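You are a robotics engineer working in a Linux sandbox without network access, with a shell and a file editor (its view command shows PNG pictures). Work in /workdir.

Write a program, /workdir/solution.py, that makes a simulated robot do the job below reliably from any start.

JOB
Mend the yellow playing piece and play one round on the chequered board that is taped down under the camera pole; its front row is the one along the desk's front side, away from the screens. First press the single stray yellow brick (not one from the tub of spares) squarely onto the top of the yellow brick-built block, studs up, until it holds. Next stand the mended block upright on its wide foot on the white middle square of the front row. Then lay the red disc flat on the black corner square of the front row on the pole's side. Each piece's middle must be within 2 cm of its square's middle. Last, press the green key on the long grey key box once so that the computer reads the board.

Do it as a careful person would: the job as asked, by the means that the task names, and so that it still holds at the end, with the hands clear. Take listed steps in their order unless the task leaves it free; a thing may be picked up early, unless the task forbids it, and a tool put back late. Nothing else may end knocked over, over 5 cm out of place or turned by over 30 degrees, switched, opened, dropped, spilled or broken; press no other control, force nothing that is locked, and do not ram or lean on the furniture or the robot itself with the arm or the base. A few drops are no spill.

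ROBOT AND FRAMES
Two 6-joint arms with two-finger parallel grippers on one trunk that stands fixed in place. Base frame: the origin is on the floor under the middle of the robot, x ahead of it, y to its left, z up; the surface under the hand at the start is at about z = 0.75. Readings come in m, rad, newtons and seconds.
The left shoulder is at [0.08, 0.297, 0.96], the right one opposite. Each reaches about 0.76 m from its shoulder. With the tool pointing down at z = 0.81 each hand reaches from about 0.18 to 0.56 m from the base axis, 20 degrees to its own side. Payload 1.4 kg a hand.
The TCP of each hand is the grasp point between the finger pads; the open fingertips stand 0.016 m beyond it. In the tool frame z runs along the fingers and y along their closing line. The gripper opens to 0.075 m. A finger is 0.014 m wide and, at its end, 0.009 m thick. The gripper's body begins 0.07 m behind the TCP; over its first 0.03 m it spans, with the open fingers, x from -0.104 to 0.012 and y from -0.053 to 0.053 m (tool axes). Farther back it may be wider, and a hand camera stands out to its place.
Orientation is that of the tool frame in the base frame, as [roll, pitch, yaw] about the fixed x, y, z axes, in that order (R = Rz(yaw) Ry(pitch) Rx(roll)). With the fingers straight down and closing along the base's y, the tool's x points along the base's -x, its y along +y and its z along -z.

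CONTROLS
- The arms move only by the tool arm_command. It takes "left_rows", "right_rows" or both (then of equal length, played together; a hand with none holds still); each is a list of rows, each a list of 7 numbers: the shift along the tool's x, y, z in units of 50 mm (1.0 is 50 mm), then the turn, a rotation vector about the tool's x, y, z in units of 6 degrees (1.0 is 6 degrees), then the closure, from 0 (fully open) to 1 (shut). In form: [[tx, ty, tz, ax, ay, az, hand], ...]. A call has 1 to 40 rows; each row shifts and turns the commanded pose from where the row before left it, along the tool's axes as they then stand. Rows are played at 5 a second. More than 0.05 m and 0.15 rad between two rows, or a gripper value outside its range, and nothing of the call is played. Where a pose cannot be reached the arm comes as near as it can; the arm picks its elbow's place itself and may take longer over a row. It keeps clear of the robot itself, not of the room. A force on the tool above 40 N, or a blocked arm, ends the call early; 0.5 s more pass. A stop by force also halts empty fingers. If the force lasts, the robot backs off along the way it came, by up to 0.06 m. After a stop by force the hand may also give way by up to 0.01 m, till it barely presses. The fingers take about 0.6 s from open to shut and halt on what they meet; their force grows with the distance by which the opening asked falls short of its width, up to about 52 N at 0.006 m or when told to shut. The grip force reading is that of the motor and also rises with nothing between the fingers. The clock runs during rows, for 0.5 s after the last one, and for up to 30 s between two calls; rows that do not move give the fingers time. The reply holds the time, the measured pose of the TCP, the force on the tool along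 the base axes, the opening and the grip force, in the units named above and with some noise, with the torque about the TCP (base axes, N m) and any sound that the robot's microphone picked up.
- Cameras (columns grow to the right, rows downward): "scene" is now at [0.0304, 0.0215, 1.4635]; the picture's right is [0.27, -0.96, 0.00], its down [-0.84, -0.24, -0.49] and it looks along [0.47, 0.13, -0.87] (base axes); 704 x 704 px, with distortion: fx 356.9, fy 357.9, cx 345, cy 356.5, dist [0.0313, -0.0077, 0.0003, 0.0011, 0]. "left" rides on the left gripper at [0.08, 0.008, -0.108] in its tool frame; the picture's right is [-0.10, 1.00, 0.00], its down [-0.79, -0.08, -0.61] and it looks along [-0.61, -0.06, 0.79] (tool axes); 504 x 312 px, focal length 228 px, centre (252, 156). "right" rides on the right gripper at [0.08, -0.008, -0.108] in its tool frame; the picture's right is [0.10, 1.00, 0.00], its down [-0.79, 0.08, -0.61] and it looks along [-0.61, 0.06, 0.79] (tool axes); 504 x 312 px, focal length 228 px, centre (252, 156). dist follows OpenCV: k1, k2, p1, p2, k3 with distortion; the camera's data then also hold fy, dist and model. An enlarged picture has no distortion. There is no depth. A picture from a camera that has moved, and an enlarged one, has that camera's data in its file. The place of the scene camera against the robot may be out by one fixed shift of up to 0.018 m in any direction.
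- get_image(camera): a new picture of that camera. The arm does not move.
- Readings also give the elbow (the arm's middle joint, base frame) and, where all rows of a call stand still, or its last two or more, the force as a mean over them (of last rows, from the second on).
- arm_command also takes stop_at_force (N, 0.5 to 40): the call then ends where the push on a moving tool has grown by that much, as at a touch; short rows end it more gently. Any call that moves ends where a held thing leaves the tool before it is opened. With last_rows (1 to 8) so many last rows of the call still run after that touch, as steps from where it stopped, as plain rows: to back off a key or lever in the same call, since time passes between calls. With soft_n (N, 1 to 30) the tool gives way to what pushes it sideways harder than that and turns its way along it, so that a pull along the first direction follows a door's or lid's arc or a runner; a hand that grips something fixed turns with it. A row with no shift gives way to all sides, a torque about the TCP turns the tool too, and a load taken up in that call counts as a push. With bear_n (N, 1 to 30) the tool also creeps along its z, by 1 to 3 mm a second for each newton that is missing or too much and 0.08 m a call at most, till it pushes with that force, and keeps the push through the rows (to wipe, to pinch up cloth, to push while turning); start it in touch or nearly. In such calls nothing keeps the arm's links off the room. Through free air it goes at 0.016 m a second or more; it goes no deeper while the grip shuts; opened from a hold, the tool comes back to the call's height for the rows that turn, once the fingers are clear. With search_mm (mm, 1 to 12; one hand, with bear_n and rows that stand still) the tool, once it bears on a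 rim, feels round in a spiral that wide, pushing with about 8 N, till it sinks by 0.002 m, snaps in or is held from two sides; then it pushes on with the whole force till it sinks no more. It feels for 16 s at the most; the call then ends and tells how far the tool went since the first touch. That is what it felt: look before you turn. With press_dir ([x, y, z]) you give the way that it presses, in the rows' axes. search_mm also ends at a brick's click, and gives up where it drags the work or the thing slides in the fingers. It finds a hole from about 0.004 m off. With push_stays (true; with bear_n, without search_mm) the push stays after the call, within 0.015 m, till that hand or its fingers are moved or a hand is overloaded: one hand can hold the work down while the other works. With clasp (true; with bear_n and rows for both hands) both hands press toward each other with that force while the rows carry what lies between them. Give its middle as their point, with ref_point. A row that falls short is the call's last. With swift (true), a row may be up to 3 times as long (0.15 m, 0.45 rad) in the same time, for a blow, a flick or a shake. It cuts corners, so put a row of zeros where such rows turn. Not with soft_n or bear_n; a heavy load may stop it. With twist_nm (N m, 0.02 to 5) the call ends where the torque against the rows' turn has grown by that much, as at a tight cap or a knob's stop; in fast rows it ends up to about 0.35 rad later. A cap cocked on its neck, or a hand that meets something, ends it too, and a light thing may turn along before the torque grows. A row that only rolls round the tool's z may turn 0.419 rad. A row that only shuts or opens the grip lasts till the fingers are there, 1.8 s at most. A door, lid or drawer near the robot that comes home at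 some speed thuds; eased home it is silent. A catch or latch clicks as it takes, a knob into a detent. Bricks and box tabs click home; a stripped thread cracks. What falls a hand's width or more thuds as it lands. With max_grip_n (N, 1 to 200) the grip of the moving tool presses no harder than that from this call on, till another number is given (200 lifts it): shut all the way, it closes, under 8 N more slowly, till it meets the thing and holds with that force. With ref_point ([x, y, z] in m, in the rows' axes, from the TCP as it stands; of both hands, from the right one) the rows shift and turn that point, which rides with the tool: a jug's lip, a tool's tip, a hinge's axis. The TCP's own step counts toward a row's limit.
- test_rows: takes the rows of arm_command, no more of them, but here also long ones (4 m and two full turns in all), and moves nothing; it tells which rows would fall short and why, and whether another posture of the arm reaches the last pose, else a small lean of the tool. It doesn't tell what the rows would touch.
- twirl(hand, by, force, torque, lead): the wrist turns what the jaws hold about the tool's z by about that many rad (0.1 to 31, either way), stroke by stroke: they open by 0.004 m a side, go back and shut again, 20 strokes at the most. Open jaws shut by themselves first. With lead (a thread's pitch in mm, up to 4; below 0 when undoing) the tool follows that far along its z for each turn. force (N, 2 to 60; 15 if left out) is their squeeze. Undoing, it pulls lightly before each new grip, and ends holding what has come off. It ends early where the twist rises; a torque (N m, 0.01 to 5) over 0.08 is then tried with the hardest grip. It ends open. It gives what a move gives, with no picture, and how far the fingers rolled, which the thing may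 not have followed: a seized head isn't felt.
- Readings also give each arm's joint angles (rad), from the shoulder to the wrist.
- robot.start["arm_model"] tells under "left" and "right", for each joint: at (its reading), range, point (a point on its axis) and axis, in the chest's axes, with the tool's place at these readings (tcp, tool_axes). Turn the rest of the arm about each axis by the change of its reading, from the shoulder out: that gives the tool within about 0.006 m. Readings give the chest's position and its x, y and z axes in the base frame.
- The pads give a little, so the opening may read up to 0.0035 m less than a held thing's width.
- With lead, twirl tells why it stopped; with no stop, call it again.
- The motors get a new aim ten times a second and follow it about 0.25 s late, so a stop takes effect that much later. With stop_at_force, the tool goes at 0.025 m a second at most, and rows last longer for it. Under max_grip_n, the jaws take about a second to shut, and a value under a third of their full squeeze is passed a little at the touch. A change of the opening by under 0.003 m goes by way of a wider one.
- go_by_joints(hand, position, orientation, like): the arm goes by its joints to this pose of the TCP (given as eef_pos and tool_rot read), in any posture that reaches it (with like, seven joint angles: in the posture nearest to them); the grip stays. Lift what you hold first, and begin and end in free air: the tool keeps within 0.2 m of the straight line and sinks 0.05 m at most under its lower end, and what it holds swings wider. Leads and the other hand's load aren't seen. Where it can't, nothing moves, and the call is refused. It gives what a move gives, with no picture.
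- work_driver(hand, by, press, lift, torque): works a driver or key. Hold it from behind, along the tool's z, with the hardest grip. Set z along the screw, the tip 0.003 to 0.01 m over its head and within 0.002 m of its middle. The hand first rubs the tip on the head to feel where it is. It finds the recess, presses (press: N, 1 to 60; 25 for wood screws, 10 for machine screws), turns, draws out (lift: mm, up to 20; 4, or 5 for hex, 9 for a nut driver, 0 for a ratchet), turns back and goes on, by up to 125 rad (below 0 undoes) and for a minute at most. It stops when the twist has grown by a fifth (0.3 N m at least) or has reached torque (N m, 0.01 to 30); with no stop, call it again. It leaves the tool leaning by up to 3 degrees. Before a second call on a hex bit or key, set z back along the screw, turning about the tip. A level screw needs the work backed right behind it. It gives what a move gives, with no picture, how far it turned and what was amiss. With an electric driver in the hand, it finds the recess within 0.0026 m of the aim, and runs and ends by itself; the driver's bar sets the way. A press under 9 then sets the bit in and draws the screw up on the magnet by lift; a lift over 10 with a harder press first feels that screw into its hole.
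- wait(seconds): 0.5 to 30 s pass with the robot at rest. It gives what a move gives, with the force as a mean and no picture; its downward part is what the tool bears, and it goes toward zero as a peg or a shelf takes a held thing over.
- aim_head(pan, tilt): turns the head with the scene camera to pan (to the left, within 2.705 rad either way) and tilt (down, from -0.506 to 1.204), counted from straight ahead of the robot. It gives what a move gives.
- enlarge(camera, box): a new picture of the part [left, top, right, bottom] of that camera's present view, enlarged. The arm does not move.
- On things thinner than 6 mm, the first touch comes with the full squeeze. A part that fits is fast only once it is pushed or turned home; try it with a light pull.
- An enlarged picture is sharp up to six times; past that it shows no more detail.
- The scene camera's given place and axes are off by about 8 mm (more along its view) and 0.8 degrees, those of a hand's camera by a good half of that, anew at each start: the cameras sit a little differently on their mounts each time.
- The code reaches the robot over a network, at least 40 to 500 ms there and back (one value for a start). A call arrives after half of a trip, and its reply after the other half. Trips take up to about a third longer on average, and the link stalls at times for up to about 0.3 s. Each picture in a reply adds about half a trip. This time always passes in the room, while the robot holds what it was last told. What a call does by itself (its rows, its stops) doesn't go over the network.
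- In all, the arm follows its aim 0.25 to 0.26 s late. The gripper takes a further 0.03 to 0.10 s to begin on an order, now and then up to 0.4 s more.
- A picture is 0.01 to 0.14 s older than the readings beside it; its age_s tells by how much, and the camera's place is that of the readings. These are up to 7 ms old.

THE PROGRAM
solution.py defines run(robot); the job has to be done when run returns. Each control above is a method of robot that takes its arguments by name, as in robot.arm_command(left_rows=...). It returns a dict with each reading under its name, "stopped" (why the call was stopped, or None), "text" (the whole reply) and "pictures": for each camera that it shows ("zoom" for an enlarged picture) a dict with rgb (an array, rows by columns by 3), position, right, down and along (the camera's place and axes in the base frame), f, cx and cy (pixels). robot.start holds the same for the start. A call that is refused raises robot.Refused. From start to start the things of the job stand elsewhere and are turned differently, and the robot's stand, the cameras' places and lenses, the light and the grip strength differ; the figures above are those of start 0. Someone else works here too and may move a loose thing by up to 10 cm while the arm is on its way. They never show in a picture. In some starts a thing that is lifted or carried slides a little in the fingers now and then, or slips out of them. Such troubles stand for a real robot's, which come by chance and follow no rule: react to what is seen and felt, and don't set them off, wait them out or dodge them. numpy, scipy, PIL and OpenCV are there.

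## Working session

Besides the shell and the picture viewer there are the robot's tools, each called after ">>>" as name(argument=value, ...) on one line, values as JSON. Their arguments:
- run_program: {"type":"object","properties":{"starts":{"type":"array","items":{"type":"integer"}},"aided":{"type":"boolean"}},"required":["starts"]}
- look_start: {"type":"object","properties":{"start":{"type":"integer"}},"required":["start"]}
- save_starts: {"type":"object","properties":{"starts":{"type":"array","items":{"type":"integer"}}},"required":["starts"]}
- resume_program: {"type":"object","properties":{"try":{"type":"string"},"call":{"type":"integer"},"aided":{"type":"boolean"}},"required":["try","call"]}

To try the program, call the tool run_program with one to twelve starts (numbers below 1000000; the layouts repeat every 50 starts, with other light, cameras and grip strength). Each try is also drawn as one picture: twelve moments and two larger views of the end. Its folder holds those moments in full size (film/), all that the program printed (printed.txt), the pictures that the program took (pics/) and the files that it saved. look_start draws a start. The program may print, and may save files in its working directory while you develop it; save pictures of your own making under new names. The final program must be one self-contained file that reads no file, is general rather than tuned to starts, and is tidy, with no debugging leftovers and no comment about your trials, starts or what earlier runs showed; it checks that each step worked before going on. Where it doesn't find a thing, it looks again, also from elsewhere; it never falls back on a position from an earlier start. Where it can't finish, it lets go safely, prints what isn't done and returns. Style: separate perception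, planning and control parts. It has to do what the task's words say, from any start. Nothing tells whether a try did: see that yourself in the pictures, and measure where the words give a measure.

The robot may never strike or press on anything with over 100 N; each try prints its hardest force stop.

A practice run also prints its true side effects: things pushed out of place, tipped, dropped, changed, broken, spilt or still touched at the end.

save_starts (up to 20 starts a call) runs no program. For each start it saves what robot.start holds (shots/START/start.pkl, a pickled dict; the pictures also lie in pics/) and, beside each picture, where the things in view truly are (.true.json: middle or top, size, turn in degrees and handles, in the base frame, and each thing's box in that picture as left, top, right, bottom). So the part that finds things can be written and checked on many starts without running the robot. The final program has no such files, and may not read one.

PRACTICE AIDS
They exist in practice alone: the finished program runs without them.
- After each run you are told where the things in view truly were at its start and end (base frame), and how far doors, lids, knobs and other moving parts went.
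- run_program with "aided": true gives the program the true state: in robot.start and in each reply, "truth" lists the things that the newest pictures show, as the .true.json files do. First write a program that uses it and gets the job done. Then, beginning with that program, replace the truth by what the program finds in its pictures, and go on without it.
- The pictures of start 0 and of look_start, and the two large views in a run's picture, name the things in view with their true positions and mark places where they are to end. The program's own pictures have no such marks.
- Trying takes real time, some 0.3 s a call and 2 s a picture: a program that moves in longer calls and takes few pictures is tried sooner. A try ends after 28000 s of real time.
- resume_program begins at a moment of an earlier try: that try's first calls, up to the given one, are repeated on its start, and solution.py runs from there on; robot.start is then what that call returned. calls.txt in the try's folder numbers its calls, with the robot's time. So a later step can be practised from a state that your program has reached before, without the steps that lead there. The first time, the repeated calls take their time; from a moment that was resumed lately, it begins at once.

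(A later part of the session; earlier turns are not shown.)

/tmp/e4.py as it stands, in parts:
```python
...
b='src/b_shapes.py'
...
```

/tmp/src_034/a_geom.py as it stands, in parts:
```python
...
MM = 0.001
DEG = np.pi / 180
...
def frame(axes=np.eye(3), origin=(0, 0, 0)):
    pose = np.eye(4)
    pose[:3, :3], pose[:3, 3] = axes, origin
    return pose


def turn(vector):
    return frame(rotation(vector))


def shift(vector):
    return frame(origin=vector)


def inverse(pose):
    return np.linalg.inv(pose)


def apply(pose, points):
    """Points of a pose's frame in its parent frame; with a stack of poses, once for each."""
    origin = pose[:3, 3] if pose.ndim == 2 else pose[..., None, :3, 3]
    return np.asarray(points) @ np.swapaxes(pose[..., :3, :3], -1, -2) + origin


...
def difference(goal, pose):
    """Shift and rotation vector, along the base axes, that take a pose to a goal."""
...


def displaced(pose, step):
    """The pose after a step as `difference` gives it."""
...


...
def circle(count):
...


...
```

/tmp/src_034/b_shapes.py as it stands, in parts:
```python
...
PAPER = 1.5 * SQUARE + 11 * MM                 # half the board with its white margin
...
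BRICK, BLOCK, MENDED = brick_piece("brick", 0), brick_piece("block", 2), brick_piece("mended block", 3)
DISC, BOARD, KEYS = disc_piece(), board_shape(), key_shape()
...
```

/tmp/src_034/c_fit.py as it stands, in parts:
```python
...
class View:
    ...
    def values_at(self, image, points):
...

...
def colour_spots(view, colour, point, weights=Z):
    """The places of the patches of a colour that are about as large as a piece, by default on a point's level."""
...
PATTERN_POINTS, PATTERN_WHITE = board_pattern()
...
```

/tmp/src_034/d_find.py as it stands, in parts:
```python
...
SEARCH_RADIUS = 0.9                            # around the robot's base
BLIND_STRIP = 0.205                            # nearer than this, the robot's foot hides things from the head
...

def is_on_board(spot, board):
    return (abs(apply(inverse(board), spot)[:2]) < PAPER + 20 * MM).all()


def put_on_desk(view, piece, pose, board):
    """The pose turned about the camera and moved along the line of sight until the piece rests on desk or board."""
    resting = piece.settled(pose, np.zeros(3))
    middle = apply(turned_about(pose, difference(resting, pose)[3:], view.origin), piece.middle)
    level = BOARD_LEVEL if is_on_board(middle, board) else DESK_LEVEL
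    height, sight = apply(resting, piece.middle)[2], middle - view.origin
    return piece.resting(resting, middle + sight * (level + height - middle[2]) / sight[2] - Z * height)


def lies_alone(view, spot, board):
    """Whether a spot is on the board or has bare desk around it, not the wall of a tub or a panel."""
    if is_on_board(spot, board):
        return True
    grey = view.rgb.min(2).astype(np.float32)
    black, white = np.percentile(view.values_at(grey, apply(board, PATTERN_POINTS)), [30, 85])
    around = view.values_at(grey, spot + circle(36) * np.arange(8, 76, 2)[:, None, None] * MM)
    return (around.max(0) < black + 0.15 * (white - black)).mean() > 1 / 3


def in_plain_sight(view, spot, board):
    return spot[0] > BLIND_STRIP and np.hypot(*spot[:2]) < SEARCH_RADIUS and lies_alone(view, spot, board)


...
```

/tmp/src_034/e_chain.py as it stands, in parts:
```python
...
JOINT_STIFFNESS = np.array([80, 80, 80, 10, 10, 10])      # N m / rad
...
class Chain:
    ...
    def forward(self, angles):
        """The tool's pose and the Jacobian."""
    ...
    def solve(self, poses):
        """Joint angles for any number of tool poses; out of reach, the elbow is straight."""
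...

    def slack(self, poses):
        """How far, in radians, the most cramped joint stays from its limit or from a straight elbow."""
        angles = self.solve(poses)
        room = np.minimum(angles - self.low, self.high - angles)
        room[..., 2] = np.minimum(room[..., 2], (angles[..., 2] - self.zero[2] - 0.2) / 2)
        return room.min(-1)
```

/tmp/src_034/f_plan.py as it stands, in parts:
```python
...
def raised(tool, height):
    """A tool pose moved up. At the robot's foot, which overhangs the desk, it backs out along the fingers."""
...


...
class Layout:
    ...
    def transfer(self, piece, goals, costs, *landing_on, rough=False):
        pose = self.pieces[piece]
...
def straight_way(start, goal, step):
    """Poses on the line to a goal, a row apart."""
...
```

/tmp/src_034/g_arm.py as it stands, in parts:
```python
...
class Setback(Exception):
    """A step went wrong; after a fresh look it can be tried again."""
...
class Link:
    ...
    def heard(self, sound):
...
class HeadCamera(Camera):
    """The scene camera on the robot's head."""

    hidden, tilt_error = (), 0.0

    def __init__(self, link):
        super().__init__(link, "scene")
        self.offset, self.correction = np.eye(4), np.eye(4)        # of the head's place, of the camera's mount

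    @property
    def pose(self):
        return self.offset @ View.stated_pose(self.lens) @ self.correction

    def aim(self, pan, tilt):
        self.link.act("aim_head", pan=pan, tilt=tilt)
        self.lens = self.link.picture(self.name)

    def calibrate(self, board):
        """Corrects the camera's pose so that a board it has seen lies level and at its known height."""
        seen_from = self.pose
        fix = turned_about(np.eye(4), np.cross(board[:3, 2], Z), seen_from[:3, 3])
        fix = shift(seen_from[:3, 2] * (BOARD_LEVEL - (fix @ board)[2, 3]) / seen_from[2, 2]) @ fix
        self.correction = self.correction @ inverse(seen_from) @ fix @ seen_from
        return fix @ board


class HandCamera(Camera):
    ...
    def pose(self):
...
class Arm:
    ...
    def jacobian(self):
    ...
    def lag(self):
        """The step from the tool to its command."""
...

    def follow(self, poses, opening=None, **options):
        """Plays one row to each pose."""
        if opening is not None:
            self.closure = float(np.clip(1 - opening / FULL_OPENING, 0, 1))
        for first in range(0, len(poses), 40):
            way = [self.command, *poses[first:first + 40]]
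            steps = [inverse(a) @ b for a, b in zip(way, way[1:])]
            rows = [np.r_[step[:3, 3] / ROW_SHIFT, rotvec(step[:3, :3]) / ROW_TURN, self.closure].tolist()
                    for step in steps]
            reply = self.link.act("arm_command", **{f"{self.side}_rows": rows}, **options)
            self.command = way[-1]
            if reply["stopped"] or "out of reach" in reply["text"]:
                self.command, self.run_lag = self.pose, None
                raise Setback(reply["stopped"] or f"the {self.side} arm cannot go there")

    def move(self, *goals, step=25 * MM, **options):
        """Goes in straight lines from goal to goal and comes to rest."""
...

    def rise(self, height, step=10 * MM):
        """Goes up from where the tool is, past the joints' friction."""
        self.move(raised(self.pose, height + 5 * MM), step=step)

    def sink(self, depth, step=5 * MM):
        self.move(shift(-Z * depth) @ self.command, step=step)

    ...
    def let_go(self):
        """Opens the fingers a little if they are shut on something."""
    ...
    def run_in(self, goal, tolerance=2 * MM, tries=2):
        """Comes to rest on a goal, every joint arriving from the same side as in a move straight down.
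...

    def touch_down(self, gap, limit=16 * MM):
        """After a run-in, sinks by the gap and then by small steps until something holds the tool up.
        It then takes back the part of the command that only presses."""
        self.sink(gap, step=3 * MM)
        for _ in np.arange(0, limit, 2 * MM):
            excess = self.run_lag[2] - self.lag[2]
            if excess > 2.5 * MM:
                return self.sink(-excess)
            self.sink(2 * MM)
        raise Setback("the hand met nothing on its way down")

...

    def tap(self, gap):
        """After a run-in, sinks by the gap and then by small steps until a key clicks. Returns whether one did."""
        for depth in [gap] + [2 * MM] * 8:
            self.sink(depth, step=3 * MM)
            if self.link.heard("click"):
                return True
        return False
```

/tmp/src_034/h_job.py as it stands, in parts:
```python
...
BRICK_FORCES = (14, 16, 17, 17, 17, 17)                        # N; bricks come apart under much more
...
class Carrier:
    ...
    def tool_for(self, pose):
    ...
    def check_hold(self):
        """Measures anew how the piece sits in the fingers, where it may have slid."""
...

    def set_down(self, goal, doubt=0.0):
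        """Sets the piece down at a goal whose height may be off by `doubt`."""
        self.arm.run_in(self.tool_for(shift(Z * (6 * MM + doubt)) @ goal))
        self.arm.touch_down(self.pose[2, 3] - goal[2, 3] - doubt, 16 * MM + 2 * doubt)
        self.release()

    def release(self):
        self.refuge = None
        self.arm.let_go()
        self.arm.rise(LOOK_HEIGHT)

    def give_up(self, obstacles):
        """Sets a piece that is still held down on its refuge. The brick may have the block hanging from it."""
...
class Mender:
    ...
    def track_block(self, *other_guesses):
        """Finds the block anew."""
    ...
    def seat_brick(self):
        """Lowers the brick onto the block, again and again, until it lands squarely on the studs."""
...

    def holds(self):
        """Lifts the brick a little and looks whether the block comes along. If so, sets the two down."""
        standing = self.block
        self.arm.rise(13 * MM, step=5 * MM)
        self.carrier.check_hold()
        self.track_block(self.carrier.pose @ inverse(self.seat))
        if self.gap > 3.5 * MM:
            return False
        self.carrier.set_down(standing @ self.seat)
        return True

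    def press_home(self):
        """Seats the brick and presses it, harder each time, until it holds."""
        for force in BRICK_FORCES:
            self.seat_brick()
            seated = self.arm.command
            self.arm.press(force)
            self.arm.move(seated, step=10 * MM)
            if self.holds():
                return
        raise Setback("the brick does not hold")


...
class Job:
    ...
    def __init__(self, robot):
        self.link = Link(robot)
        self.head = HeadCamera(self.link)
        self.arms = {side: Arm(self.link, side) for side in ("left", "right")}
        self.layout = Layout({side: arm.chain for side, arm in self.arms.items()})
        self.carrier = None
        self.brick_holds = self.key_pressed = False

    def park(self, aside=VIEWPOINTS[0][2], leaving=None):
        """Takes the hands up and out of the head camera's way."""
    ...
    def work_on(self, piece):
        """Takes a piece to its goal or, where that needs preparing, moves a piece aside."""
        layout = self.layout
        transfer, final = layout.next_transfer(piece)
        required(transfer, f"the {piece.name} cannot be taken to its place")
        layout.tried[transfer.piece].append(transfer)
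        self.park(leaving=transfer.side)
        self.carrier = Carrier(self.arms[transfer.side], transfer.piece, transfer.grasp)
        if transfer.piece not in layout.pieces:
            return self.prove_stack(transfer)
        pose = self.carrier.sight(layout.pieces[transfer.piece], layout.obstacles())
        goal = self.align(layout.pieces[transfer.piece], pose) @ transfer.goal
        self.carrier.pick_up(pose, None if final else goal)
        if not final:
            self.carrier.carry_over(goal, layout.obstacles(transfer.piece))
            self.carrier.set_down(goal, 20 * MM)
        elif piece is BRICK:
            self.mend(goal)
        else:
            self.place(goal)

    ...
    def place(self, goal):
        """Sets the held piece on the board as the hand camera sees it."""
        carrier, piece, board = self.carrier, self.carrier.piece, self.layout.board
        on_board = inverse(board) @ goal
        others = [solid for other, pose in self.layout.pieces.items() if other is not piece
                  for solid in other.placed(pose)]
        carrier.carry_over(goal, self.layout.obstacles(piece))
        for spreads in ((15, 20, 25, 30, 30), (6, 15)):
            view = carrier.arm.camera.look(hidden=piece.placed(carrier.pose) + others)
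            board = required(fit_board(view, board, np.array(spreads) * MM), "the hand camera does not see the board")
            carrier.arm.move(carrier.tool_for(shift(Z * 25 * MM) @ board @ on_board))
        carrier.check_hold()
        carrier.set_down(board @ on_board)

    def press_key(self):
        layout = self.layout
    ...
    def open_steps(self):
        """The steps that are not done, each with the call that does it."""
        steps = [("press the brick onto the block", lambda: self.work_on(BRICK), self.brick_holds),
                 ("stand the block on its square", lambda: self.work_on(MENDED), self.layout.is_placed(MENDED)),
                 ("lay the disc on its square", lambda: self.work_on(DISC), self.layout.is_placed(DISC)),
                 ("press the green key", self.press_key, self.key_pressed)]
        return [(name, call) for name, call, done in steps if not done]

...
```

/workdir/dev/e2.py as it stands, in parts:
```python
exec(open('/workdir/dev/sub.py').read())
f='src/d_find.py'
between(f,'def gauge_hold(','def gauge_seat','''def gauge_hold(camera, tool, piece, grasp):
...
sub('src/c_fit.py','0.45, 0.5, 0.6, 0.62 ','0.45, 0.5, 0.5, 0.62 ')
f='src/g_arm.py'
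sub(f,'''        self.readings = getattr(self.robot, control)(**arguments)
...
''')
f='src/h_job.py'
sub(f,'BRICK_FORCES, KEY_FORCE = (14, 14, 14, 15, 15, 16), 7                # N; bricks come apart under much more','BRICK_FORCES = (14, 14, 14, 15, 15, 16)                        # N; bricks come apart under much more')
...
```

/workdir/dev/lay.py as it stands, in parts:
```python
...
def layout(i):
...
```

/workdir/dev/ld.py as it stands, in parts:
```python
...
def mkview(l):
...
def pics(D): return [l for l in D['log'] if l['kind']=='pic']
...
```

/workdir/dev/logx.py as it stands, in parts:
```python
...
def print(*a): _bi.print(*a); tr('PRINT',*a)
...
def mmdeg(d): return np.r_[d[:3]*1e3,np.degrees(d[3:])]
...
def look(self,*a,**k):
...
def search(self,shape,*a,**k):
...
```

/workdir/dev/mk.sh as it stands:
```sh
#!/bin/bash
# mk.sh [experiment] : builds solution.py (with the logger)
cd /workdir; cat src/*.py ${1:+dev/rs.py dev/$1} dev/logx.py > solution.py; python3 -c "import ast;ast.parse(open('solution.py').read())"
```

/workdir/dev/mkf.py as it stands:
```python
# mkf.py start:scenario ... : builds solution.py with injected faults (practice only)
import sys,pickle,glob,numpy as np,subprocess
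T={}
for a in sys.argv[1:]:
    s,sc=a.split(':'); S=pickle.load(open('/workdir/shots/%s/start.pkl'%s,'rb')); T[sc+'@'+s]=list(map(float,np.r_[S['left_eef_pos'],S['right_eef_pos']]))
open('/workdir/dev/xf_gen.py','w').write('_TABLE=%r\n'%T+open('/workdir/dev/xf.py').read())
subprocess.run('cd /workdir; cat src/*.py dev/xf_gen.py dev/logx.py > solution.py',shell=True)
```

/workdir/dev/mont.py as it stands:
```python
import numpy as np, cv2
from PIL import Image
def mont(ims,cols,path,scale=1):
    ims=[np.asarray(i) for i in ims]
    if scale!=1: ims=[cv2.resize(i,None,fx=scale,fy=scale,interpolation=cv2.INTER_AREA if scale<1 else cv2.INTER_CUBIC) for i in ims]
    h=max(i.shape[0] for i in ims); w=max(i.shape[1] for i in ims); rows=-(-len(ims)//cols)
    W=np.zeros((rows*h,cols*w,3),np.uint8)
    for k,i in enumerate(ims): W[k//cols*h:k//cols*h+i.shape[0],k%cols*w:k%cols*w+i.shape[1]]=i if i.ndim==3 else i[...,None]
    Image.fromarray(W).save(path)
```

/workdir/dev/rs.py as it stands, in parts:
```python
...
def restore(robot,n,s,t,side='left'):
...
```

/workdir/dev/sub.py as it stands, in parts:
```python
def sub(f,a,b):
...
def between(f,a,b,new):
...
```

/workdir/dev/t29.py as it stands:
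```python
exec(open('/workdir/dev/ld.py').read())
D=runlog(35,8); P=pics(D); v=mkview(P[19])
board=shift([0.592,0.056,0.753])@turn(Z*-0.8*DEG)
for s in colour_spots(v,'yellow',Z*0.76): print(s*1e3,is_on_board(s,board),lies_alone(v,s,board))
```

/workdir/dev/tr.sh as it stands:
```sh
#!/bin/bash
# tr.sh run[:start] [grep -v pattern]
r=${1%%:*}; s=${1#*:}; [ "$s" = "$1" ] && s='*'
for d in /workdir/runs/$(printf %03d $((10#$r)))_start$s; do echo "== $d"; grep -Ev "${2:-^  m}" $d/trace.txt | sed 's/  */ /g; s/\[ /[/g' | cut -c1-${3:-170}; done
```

```bash
cd /workdir; cat > /tmp/e1.py <<'E'
exec(open('/workdir/dev/sub.py').read())
# A
between('src/d_find.py','def is_on_board(','def put_on_desk','''def is_on_board(spots, board):
    return (abs(apply(inverse(board), spots)[..., :2]) < PAPER + 20 * MM).all(-1)


''')
between('src/d_find.py','def lies_alone(','def in_plain_sight','''def lies_alone(view, spot, board):
    """Whether a spot has bare desk or the board around it, not the wall of a tub or a panel."""
    grey = view.rgb.min(2).astype(np.float32)
    black, white = np.percentile(view.values_at(grey, apply(board, PATTERN_POINTS)), [30, 85])
    around = spot + circle(36) * np.arange(8, 76, 2)[:, None, None] * MM
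    is_bare = (view.values_at(grey, around) < black + 0.15 * (white - black)) | is_on_board(around, board)
    return is_on_board(spot, board) or is_bare.all(0).mean() > 1 / 3


''')
# B
sub('src/e_chain.py','''    def slack(self, poses):''','''    def within_limits(self, pose):
        """The pose itself or, where it would take a joint to its end, one close by."""
        return self.forward(np.clip(self.solve(pose), self.low + 0.06, self.high - 0.06))[0]

    def slack(self, poses):''')
between('src/g_arm.py','    def rise(','    def sink(','''    def rise(self, height, step=10 * MM):
        """Goes up from where the tool is, past the joints' friction and clear of their limits."""
        way = straight_way(self.command, raised(self.pose, height + 5 * MM), step)
        self.follow([self.chain.within_limits(pose) for pose in way + way[-1:] * 2])

''')
# C
between('src/g_arm.py','    def touch_down(','    def tap(','''    def touch_down(self, limit):
        """After a run-in, sinks by small steps until something holds the tool up."""
        for _ in np.arange(0, limit, MM):
            self.sink(MM)
            if self.overtravel > 2.5 * MM or self.push > 2 or self.link.heard("pop"):
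                return
        raise Setback("the hand met nothing on its way down")

    def press(self, force):
        """Pushes straight down until a force is reached or a snap is heard, and eases off again.
        The joints' springs are stretched no other way."""
        touching = self.command
        for gain in (1, 0.7, 0.7, 0.7, 0.7):
            if self.push > force - 1.5:
                break
            torques = self.jacobian.T @ np.r_[-Z * (force - self.push) * gain, 0, 0, 0]
            self.move(displaced(self.command, self.jacobian @ (torques / JOINT_STIFFNESS)), step=10 * MM)
            if self.link.heard("snap"):
                break
        self.move(touching, step=10 * MM)

''')
sub('src/g_arm.py','''    def follow(self, poses''','''    @property
    def push(self):
        """The force with which the tool has come to press down since the last run-in."""
        return self.force - self.free_force

    @property
    def overtravel(self):
        """How far the command has sunk since the last run-in without the tool following."""
        return self.run_lag[2] - self.lag[2]

    def follow(self, poses''')
between('src/h_job.py','    def set_down(','    def release(','''    def set_down(self, goal, doubt=0.0):
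        """Sets the piece down at a goal whose height may be off by `doubt`.
        Should a brick of the block's foot pop loose at the touch, it is pressed back in."""
        arm = self.arm
        arm.run_in(self.tool_for(shift(Z * (6 * MM + doubt)) @ goal))
        arm.touch_down(22 * MM + 2 * doubt)
        if arm.link.heard("pop"):
            arm.press(BRICK_FORCES[0])
        arm.sink(-arm.overtravel)
        self.release()

''')
between('src/h_job.py','    def holds(','        raise Setback("the brick does not hold")','''    def holds(self):
        """Lifts the brick a little and looks whether the block comes along. If so, sets the two down as they stood."""
        self.carrier.check_hold()
        standing = self.carrier.pose
        self.arm.rise(13 * MM, step=5 * MM)
        self.carrier.check_hold()
        self.track_block(self.carrier.pose @ inverse(self.seat))
        if self.gap > 3.5 * MM:
            return False
        self.carrier.set_down(standing)
        return True

    def press_home(self):
        """Seats the brick and presses it, harder each time, until it holds."""
        for force in BRICK_FORCES:
            self.seat_brick()
            self.arm.press(force)
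            if self.holds():
                return
''')
# D
sub('src/h_job.py','''        self.brick_holds = self.key_pressed = False
''','''        self.brick_holds = self.key_pressed = False
        self.laid = set()                      # the pieces that were set down on the board, not dropped there
''')
sub('src/h_job.py','''        layout.tried[transfer.piece].append(transfer)
''','''        layout.tried[transfer.piece].append(transfer)
        self.laid.discard(transfer.piece)
''')
sub('src/h_job.py','''        carrier.set_down(board @ on_board)
''','''        carrier.set_down(board @ on_board)
        self.laid.add(piece)
''')
between('src/h_job.py','        steps = [("press the brick','                 ("press the green key"','''        placed = set(filter(self.layout.is_placed, self.laid))
        steps = [("press the brick onto the block", lambda: self.work_on(BRICK), self.brick_holds),
                 ("stand the block on its square", lambda: self.work_on(MENDED), MENDED in placed),
                 ("lay the disc on its square", lambda: self.work_on(DISC), DISC in placed),
''')
E
python3 /tmp/e1.py; python3 dev/t29.py; grep -n "_press\|LOADED" -A0 dev/logx.py; cat dev/reg.py | head -40
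```

```text
[1620.3  106.7  760. ] False False
[1045.7  -29.8  760. ] False False
[1041.3   40.1  760. ] False False
[971.1 -83.7 760. ] False False
[937.1 -23.4 760. ] False False
[  906.2 -1036.4   760. ] False False
[ 765.5 -430.1  760. ] False False
[ 759.1 -487.1  760. ] False False
[ 563. -292.  760.] False False
[464.6 -17.5 760. ] False True
[402.3  31.1 760. ] False True
76:_press=Arm.press
--
78:    m=_sys._getframe(1).f_locals.get('self'); r=_press(self,*a)
--
80:        tr('LOADED w%.0f F%.1f/%.1f'%(m.carrier.grasp.width*1e3,self.force,self.free_force),'corr',mmdeg(m.correction),'SNAP' if self.link.heard('snap') else ''); gauge_seat(self.camera,m.carrier.pose,m.block,m.seat)
# reg.py dirs... : replays the logged fit_piece calls and lists those whose outcome differs from the logged one
exec(open('/workdir/dev/ld.py').read())
from multiprocessing import Pool
def one(d):
    out=[]; n=0
    for l in pics(pickle.load(open(d+'/log.pkl','rb'))):
        if l['tag'] in('gauge_seat','gauge_hold'): continue
        v=None
        for what,name,a,kw in l['calls']:
            if what!='fit_piece': continue
            v=v or mkview(l); piece=globals()[name]; T,e=fit_piece(v,piece,*a,**kw); n+=1
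            old=[f for f in l['fits'] if f[2]==name]; O=old[-1][1] if old else None
            if (T is None)!=(O is None): out.append('%s p%d %s %s %s -> %s'%(d[5:],l['i'],l['tag'],name,None if O is None else '%.2f'%old[-1][0],None if T is None else 'e%.0f'%e))
            elif T is not None:
                du=np.linalg.norm(v.project(T[:3,3])-v.project(O[:3,3]))/v.scale_at(T[:3,3]); dd=np.linalg.norm(T[:3,3]-O[:3,3])
                if du>2*MM or (dd>5*MM and l['cam']!='scene'): out.append('%s p%d %s %s moved %.1f %.1f'%(d[5:],l['i'],l['tag'],name,du*1e3,dd*1e3))
    return n,out
if __name__=='__main__':
    cv2.setNumThreads(1)
    with Pool(4) as p: R=p.map(one,sys.argv[1:],1)
    print(sum(n for n,_ in R)); print('\n'.join(x for _,o in R for x in o))
```

```bash
cd /workdir; sed -i '76,82d' dev/logx.py; tail -4 dev/logx.py; cat > dev/t32.py <<'E'
exec(open('/workdir/dev/ld.py').read())
def old(view, spot, board):
    if is_on_board(spot, board): return True
    grey = view.rgb.min(2).astype(np.float32)
    black, white = np.percentile(view.values_at(grey, apply(board, PATTERN_POINTS)), [30, 85])
    around = view.values_at(grey, spot + circle(36) * np.arange(8, 76, 2)[:, None, None] * MM)
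    return (around.max(0) < black + 0.15 * (white - black)).mean() > 1 / 3
import re
n=0
for d in sorted(glob.glob('/workdir/runs/03[2-4]_start*')):
    t=open(d+'/trace.txt').read(); b=[float(x) for x in re.search(r'facing_front \[(.*?)\]',t)[1].split()]
    board=shift(np.array(b[:3])*MM)@turn(Z*b[5]*DEG)
    for l in pics(pickle.load(open(d+'/log.pkl','rb'))):
        if l['tag']=='find_pieces' and l['cam']=='scene' and not l['at']:
            v=mkview(l)
            for c in('yellow','red'):
                for s in colour_spots(v,c,Z*0.76):
                    n+=1
                    if np.hypot(*s[:2])<0.9 and old(v,s,board)!=lies_alone(v,s,board): print(d[14:],l['i'],c,apply(inverse(board),s)*1e3,lies_alone(v,s,board))
print(n)
E
python3 dev/t32.py
cat > dev/x31.py <<'E'
def run(robot):
    link,arm,P=restore(robot,35,23,152.2)
    arm.run_lag,arm.free_force=arm.lag,arm.force; base=arm.command
    def show(w): print(w,'z%.1f ex%.1f F%.1f'%(arm.pose[2,3]*1e3,arm.overtravel*1e3,arm.push),link.readings.get('heard',''))
    def peek(): arm.rise(13*MM,step=5*MM); arm.camera.look(apply(arm.pose,Z*25*MM),0.07); arm.move(shift(Z*8*MM)@base,base,step=5*MM)
    arm.touch_down(22*MM); show('touch'); peek()
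    arm.touch_down(22*MM); show('touch')
    for i in range(6):
        if link.heard('pop'): break
        arm.sink(MM); show('deeper')
    arm.press(14); show('pressed'); peek()
    arm.touch_down(22*MM); show('touch'); arm.sink(-arm.overtravel)
    arm.let_go(); arm.rise(60*MM)
E
dev/mk.sh x31.py
```

```text
    try: _run(robot)
    except Exception: tr(_tb.format_exc()); raise
    finally: tr('cpu %.0f'%(_tm.process_time()-t0)); _pk.dump(dict(log=LOG,start=robot.start),open('log.pkl','wb'))
_wrap('gauge_seat',lambda r:mmdeg(r[1]))
033_start56 5 red [150.9 -63.8   7. ] True
033_start56 32 red [151.  -63.5   7. ] True
033_start56 45 red [151.3 -63.5   7. ] True
033_start65 31 red [159.5 -71.3   7. ] True
033_start65 44 red [159.3 -71.2   7. ] True
033_start65 55 red [159.5 -70.9   7. ] True
034_start59 6 red [158.6 -67.8   7. ] True
034_start59 26 red [152.9 -74.4   7. ] True
034_start59 39 red [147.7 -79.5   7. ] True
034_start59 53 red [147.8 -79.    7. ] True
034_start69 36 red [138.8 -66.7   7. ] True
034_start69 46 red [134.5 -68.1   7. ] True
034_start69 59 red [129.  -53.1   7. ] True
034_start73 57 red [126.7 -92.9   7. ] True
2282
```

>>> resume_program(try="035_start23", call=102)

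```text
start 23: the program ran to its end; ended at 191 s after 25 calls; force stops 0; side effects: block/lower came off; picture: runs/037_start23/film.png
truly, at the start (base frame, m): middle brick middle [0.333, 0.13, 0.774], turned -110.0 degrees; block middle [0.326, 0.133, 0.755], turned -110.0 degrees; front centre square top [0.629, 0.113, 0.753], turned -90.0 degrees; disc middle [0.345, -0.139, 0.753], turned 92.0 degrees; front right square top [0.629, 0.055, 0.753], turned -90.0 degrees; read key middle [0.649, -0.194, 0.782], slid to -0.0 (shut 0.0, open 0.002); lower brick middle [0.333, 0.13, 0.764], turned -110.0 degrees; foot brick middle [0.341, 0.127, 0.755], turned -110.0 degrees; top brick middle [0.42, 0.18, 0.755], turned -90.0 degrees; hint key middle [0.649, -0.228, 0.781], slid to -0.0 (shut 0.0, open 0.002); new key middle [0.649, -0.262, 0.781], slid to -0.0 (shut 0.0, open 0.002); key box middle [0.645, -0.27, 0.765], turned -90.0 degrees; save key middle [0.649, -0.296, 0.781], slid to -0.0 (shut 0.0, open 0.002); white wire middle [0.65, 0.45, 0.754]; level dial middle [0.647, -0.34, 0.788], turned to 0.0 degrees (shut 0.0, open 70.0)
truly, at the end (base frame, m): middle brick middle [0.321, 0.135, 0.774], turned -105.0 degrees; block middle [0.309, 0.139, 0.755], turned -105.0 degrees; disc middle [0.345, -0.139, 0.753], turned 92.0 degrees; front right square top [0.629, 0.055, 0.753], turned -90.0 degrees; read key middle [0.649, -0.194, 0.782], slid to -0.0 (shut 0.0, open 0.002); top brick middle [0.321, 0.135, 0.784], turned -105.0 degrees; lower brick middle [0.321, 0.135, 0.764], turned -105.0 degrees; level dial middle [0.647, -0.34, 0.788], turned to 0.0 degrees (shut 0.0, open 70.0); save key middle [0.649, -0.296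, 0.781], slid to -0.0 (shut 0.0, open 0.002)
truly, parts that move: read key slides from 0 (shut) to 2 (open) mm: -0 at the start, -0 to -0 on the way, -0 at the end; hint key slides from 0 (shut) to 2 (open) mm: -0 at the start, -0 to -0 on the way, -0 at the end; new key slides from 0 (shut) to 2 (open) mm: -0 at the start, -0 to -0 on the way, -0 at the end; save key slides from 0 (shut) to 2 (open) mm: -0 at the start, -0 to -0 on the way, -0 at the end; level dial turns from 0 (shut) to 70 (open) degrees: 0 at the start, 0 to 0 on the way, 0 at the end
touch z800.8 ex2.9 F2.7 
touch z801.1 ex2.2 F2.2 
t175 sink<run pop 
deeper z800.7 ex2.8 F2.8 pop
pressed z799.8 ex1.9 F3.0 
touch z800.0 ex0.1 F2.4
```

```bash
cd /workdir; dev/tr.sh 37:23 zzz; python3 dev/w.py 37:23 0,1 4 1.4 n
```

```text
== /workdir/runs/037_start23
calibrate_mount [84.9 4.4 -115.2]
 m2 l sink<touch_down t160 [313.5 128.6 802. ] F1.5 op30.3 
 m3 l sink<touch_down t161 [313.5 128.4 801.4] F2.4 op30.3 
 m4 l sink<touch_down t162 [313.8 128.6 801. ] F3.0 op30.3 
 m5 l sink<touch_down t163 [313.8 128.7 800.9] F3.1 op30.3 
 m6 l sink<touch_down t164 [313.6 128.7 800.8] F3.9 op30.3 
PRINT touch z800.8 ex2.9 F2.7 
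 m7 l rise<peek t166 [310.5 130.3 815.2] F-2.3 op30.3 
 m9 l peek<run t169 [314.3 128. 802.9] F2.3 op30.3 
 m10 l sink<touch_down t170 [314.3 128. 802.8] F1.9 op30.3 
 m11 l sink<touch_down t171 [313.8 127.7 801.4] F2.2 op30.3 
 m12 l sink<touch_down t172 [313.9 127.9 801.3] F2.2 op30.3 
 m13 l sink<touch_down t174 [313.9 128. 801.1] F3.4 op30.3 
PRINT touch z801.1 ex2.2 F2.2 
 m14 l sink<run t175 [314.2 127.8 800.7] F3.9 op30.3 pop 
PRINT deeper z800.7 ex2.8 F2.8 pop
 m15 l press<run t176 [314. 128.3 798.3] F13.7 op30.3 
 m16 l press<run t178 [314. 127.5 799.8] F4.2 op30.3 
PRINT pressed z799.8 ex1.9 F3.0 
 m17 l rise<peek t180 [311.1 129.2 813.9] F-3.0 op30.3 
 m19 l peek<run t182 [314.1 127.6 802.9] F1.6 op30.3 
 m20 l sink<touch_down t184 [314.1 127.9 801.6] F1.7 op30.3 
 m21 l sink<touch_down t185 [313.8 127.8 800.8] F2.3 op30.3 
 m22 l sink<touch_down t186 [314. 127.9 800. ] F3.6 op30.3 
PRINT touch z800.0 ex0.1 F2.4 
 m23 l sink<run t187 [313.9 127.6 800.1] F2.9 op30.3 
 m24 l set_opening<let_go t188 [313.8 128. 799.6] F1.5 op39.7 
 m25 l rise<run t191 [312. 129.4 859.4] F-2.7 op39.7 
cpu 7
```

View /workdir/dev/m1.png

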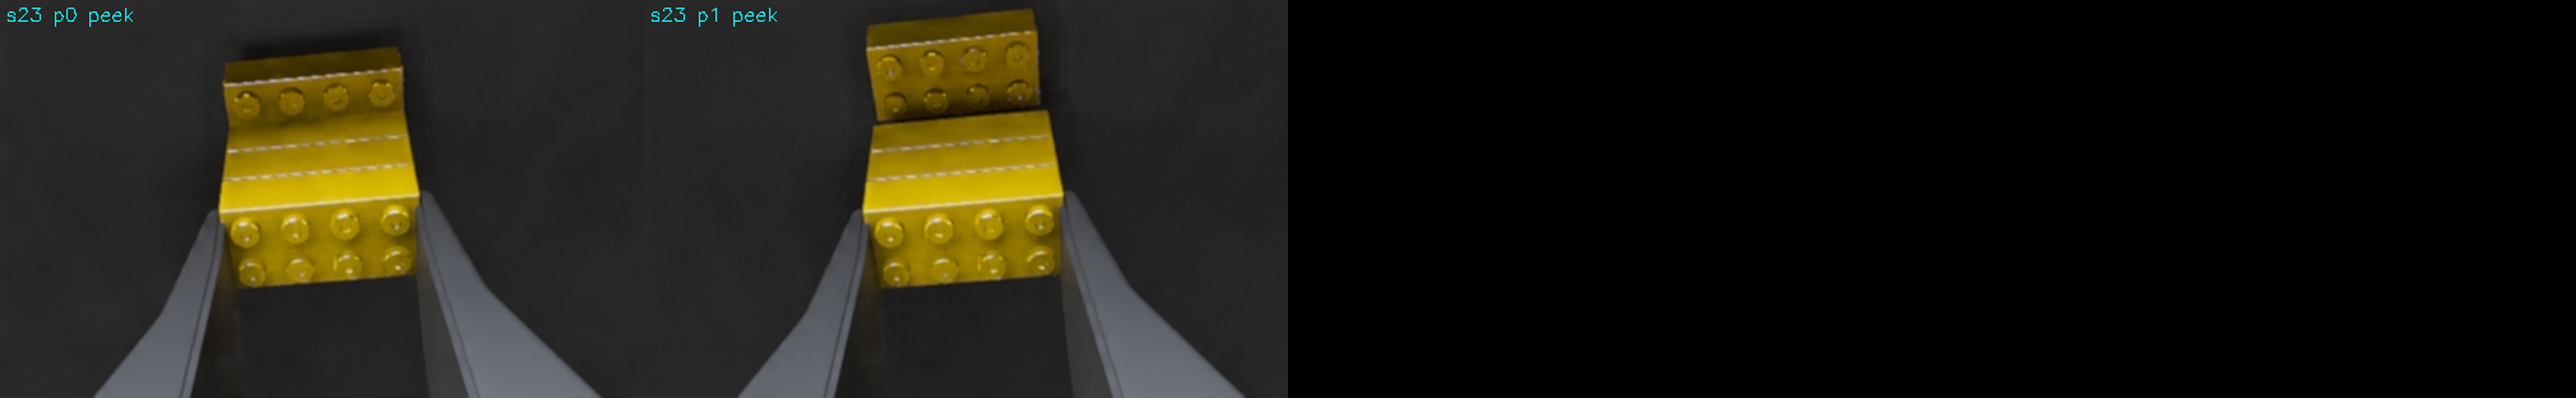

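```bash
cd /workdir; cat > dev/x31.py <<'E'
def run(robot):
    link,arm,P=restore(robot,35,23,152.2)
    arm.run_lag,arm.free_force=arm.lag,arm.force; base=arm.command
    def show(w): print(w,'z%.1f ex%.1f F%.1f'%(arm.pose[2,3]*1e3,arm.overtravel*1e3,arm.push),link.readings.get('heard',''))
    def peek(): arm.rise(13*MM,step=5*MM); arm.camera.look(apply(arm.pose,Z*25*MM),0.07); arm.move(shift(Z*8*MM)@base,base,step=5*MM)
    arm.touch_down(22*MM); show('touch')
    for i in range(6):
        if link.heard('pop'): break
        arm.sink(MM); show('deeper')
    touching=arm.command
    for i in range(9):
        torques = arm.jacobian.T @ np.r_[-Z * 2.5, 0, 0, 0]
        arm.move(displaced(arm.command, arm.jacobian @ (torques / JOINT_STIFFNESS)), step=10 * MM); show('press')
        if link.heard('snap'): break
    arm.camera.look(apply(arm.pose,Z*25*MM),0.07)
    arm.move(touching,step=10*MM); peek()
    arm.touch_down(22*MM); show('touch'); arm.sink(-arm.overtravel)
    arm.let_go(); arm.rise(60*MM)
E
dev/mk.sh x31.py
```

```text
(no output)
```

>>> resume_program(try="035_start23", call=102)

```text
start 23: the program ran to its end; ended at 191 s after 29 calls; force stops 0; side effects: block/lower came off; picture: runs/038_start23/film.png
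truly, at the start (base frame, m): middle brick middle [0.333, 0.13, 0.774], turned -110.0 degrees; block middle [0.326, 0.133, 0.755], turned -110.0 degrees; front centre square top [0.629, 0.113, 0.753], turned -90.0 degrees; disc middle [0.345, -0.139, 0.753], turned 92.0 degrees; front right square top [0.629, 0.055, 0.753], turned -90.0 degrees; read key middle [0.649, -0.194, 0.782], slid to -0.0 (shut 0.0, open 0.002); lower brick middle [0.333, 0.13, 0.764], turned -110.0 degrees; foot brick middle [0.341, 0.127, 0.755], turned -110.0 degrees; top brick middle [0.42, 0.18, 0.755], turned -90.0 degrees; hint key middle [0.649, -0.228, 0.781], slid to -0.0 (shut 0.0, open 0.002); new key middle [0.649, -0.262, 0.781], slid to -0.0 (shut 0.0, open 0.002); key box middle [0.645, -0.27, 0.765], turned -90.0 degrees; save key middle [0.649, -0.296, 0.781], slid to -0.0 (shut 0.0, open 0.002); white wire middle [0.65, 0.45, 0.754]; level dial middle [0.647, -0.34, 0.788], turned to 0.0 degrees (shut 0.0, open 70.0)
truly, at the end (base frame, m): middle brick middle [0.321, 0.135, 0.774], turned -105.0 degrees; block middle [0.307, 0.14, 0.755], turned -105.0 degrees; disc middle [0.345, -0.139, 0.753], turned 92.0 degrees; front right square top [0.629, 0.055, 0.753], turned -90.0 degrees; read key middle [0.649, -0.194, 0.782], slid to -0.0 (shut 0.0, open 0.002); top brick middle [0.321, 0.135, 0.784], turned -105.0 degrees; lower brick middle [0.321, 0.135, 0.764], turned -105.0 degrees; level dial middle [0.647, -0.34, 0.788], turned to 0.0 degrees (shut 0.0, open 70.0); save key middle [0.649, -0.296, 0.781], slid to -0.0 (shut 0.0, open 0.002)
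truly, parts that move: read key slides from 0 (shut) to 2 (open) mm: -0 at the start, -0 to -0 on the way, -0 at the end; hint key slides from 0 (shut) to 2 (open) mm: -0 at the start, -0 to -0 on the way, -0 at the end; new key slides from 0 (shut) to 2 (open) mm: -0 at the start, -0 to -0 on the way, -0 at the end; save key slides from 0 (shut) to 2 (open) mm: -0 at the start, -0 to -0 on the way, -0 at the end; level dial turns from 0 (shut) to 70 (open) degrees: 0 at the start, 0 to 0 on the way, 0 at the end
touch z801.0 ex2.0 F2.2 
deeper z800.9 ex2.9 F2.6 
t163 sink<run pop 
deeper z799.9 ex2.9 F3.4 pop
press z799.5 ex6.2 F4.9 
press z799.1 ex9.5 F6.9 
press z798.7 ex12.9 F8.4 
press z798.2 ex16.0 F11.3 
press z797.7 ex19.2 F13.7 
press z797.6 ex22.8 F16.1 
t171 run<run pop 
press z797.3 ex26.2 F18.4 pop
press z796.8 ex29.3 F21.5 
press z796.4 ex32.6 F24.2 
touch z800.2 ex2.2 F2.2
```

```bash
cd /workdir; cat > /tmp/e1.py <<'E'
exec(open('/workdir/dev/sub.py').read())
between('src/h_job.py','    def set_down(','    def release(','''    def set_down(self, goal, doubt=0.0):
        """Sets the piece down at a goal whose height may be off by `doubt`."""
        self.arm.run_in(self.tool_for(shift(Z * (6 * MM + doubt)) @ goal))
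        self.arm.touch_down(22 * MM + 2 * doubt)
        self.release()

''')
between('src/g_arm.py','    def touch_down(','    def press(','''    def touch_down(self, limit):
        """After a run-in, sinks by small steps until something holds the tool up.
        It then takes back the part of the command that only presses."""
        for _ in np.arange(0, limit, MM):
            self.sink(MM)
            excess = self.run_lag[2] - self.lag[2]
            if excess > 2.5 * MM or self.push > 2:
                return self.sink(-excess)
        raise Setback("the hand met nothing on its way down")

''')
between('src/g_arm.py','''    @property
    def overtravel(''','    def follow(','')
sub('src/d_find.py','''    return spot[0] > BLIND_STRIP and np.hypot(*spot[:2]) < SEARCH_RADIUS and lies_alone(view, spot, board)''',
'''    is_near = np.hypot(*spot[:2]) < SEARCH_RADIUS and apply(inverse(board), spot)[0] < PAPER[0]
    return spot[0] > BLIND_STRIP and is_near and lies_alone(view, spot, board)''')
E
python3 /tmp/e1.py
cat > dev/x31.py <<'E'
def run(robot):
    link,arm,P=restore(robot,35,23,152.2)
    D=_pk.load(open('/workdir/runs/035_start23/log.pkl','rb'))
    r=[l['r'] for l in D['log'] if l['kind']=='move' and l['r']['time']<146.4][-1]
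    stood=frame(Rotation.from_euler('xyz',r['left_tool_rot']).as_matrix(),r['left_eef_pos'])
    print('now against stood, tool axes',mmdeg(difference(inverse(stood)@arm.pose,np.eye(4))))
    for tilt in (0,1,-1,2,-2,3,-3,4,-4,5,-5):
        arm.run_in(shift(Z*5*MM)@stood@turn(Y*tilt*DEG),tries=3); out=[]
        got=mmdeg(difference(inverse(stood)@arm.pose,np.eye(4)))[3:]
        for i in range(9):
            arm.sink(1.5*MM); out.append('%.1f/%.1f'%((arm.pose[2,3]-stood[2,3])*1e3,arm.push))
            if link.heard('pop') or arm.push>5: break
        print(tilt,got,' '.join(out),link.readings.get('heard',''))
        if link.heard('pop'): break
        arm.rise(8*MM,step=5*MM); arm.camera.look(apply(arm.pose,Z*25*MM),0.07)
    arm.let_go(); arm.rise(60*MM)
E
dev/mk.sh x31.py
```

```text
(no output)
```

>>> resume_program(try="035_start23", call=102)

```text
start 23: the program ran to its end; ended at 233 s after 58 calls; force stops 0; side effects: none; picture: runs/039_start23/film.png
truly, at the start (base frame, m): middle brick middle [0.333, 0.13, 0.774], turned -110.0 degrees; block middle [0.326, 0.133, 0.755], turned -110.0 degrees; front centre square top [0.629, 0.113, 0.753], turned -90.0 degrees; disc middle [0.345, -0.139, 0.753], turned 92.0 degrees; front right square top [0.629, 0.055, 0.753], turned -90.0 degrees; read key middle [0.649, -0.194, 0.782], slid to -0.0 (shut 0.0, open 0.002); lower brick middle [0.333, 0.13, 0.764], turned -110.0 degrees; foot brick middle [0.341, 0.127, 0.755], turned -110.0 degrees; top brick middle [0.42, 0.18, 0.755], turned -90.0 degrees; hint key middle [0.649, -0.228, 0.781], slid to -0.0 (shut 0.0, open 0.002); new key middle [0.649, -0.262, 0.781], slid to -0.0 (shut 0.0, open 0.002); key box middle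 [0.645, -0.27, 0.765], turned -90.0 degrees; save key middle [0.649, -0.296, 0.781], slid to -0.0 (shut 0.0, open 0.002); white wire middle [0.65, 0.45, 0.754]; level dial middle [0.647, -0.34, 0.788], turned to 0.0 degrees (shut 0.0, open 70.0)
truly, at the end (base frame, m): middle brick middle [0.32, 0.135, 0.774], turned -106.0 degrees; block middle [0.313, 0.137, 0.755], turned -106.0 degrees; disc middle [0.345, -0.139, 0.753], turned 92.0 degrees; front right square top [0.629, 0.055, 0.753], turned -90.0 degrees; read key middle [0.649, -0.194, 0.782], slid to -0.0 (shut 0.0, open 0.002); top brick middle [0.32, 0.135, 0.784], turned -106.0 degrees; lower brick middle [0.32, 0.135, 0.764], turned -106.0 degrees; level dial middle [0.647, -0.34, 0.788], turned to 0.0 degrees (shut 0.0, open 70.0); save key middle [0.649, -0.296, 0.781], slid to -0.0 (shut 0.0, open 0.002)
truly, parts that move: read key slides from 0 (shut) to 2 (open) mm: -0 at the start, -0 to -0 on the way, -0 at the end; hint key slides from 0 (shut) to 2 (open) mm: -0 at the start, -0 to -0 on the way, -0 at the end; new key slides from 0 (shut) to 2 (open) mm: -0 at the start, -0 to -0 on the way, -0 at the end; save key slides from 0 (shut) to 2 (open) mm: -0 at the start, -0 to -0 on the way, -0 at the end; level dial turns from 0 (shut) to 70 (open) degrees: 0 at the start, 0 to 0 on the way, 0 at the end
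now against stood, tool axes [-0.1 -1.1 -3.8  0.  -4.3 -1. ]
0 [ 0.   0.1 -0.1] 3.4/0.2 1.7/0.4 0.4/1.2 0.3/1.6 0.2/2.5 0.0/3.1 -0.1/3.7 -0.4/5.8 
1 [-0.1  1.2  0. ] 3.9/0.0 2.5/-0.1 0.4/0.3 0.3/0.9 0.0/2.8 -0.4/3.6 -0.5/4.2 -0.6/4.7 -0.7/5.3 
-1 [ 0.1 -1.   0.1] 3.2/0.2 2.3/-0.4 0.9/0.2 0.6/1.1 0.4/1.8 0.1/3.3 0.0/4.3 -0.3/5.2 
2 [-0.3  2.1 -0.2] 3.9/0.4 1.6/0.4 0.6/0.1 0.2/1.5 -0.1/2.6 -0.4/3.2 -0.5/4.4 -0.6/5.2 
t229 sink<run pop 
-2 [ 0.1 -1.9  0.1] 2.7/-0.5 1.3/-0.3 1.0/0.5 0.6/1.5 0.5/2.2 0.3/3.0 -0.2/3.7 pop
```

```bash
cd /workdir; python3 dev/mkf.py 23:loose+slipme40 8:slipbr95 17:tipbr55 10:hang+slipdi95 3:slipbr90 12:slipme90 26:loose+slipdi50 31:slipbr50+hang; python3 -c "import ast;ast.parse(open('solution.py').read())"
```

```text
(no output)
```

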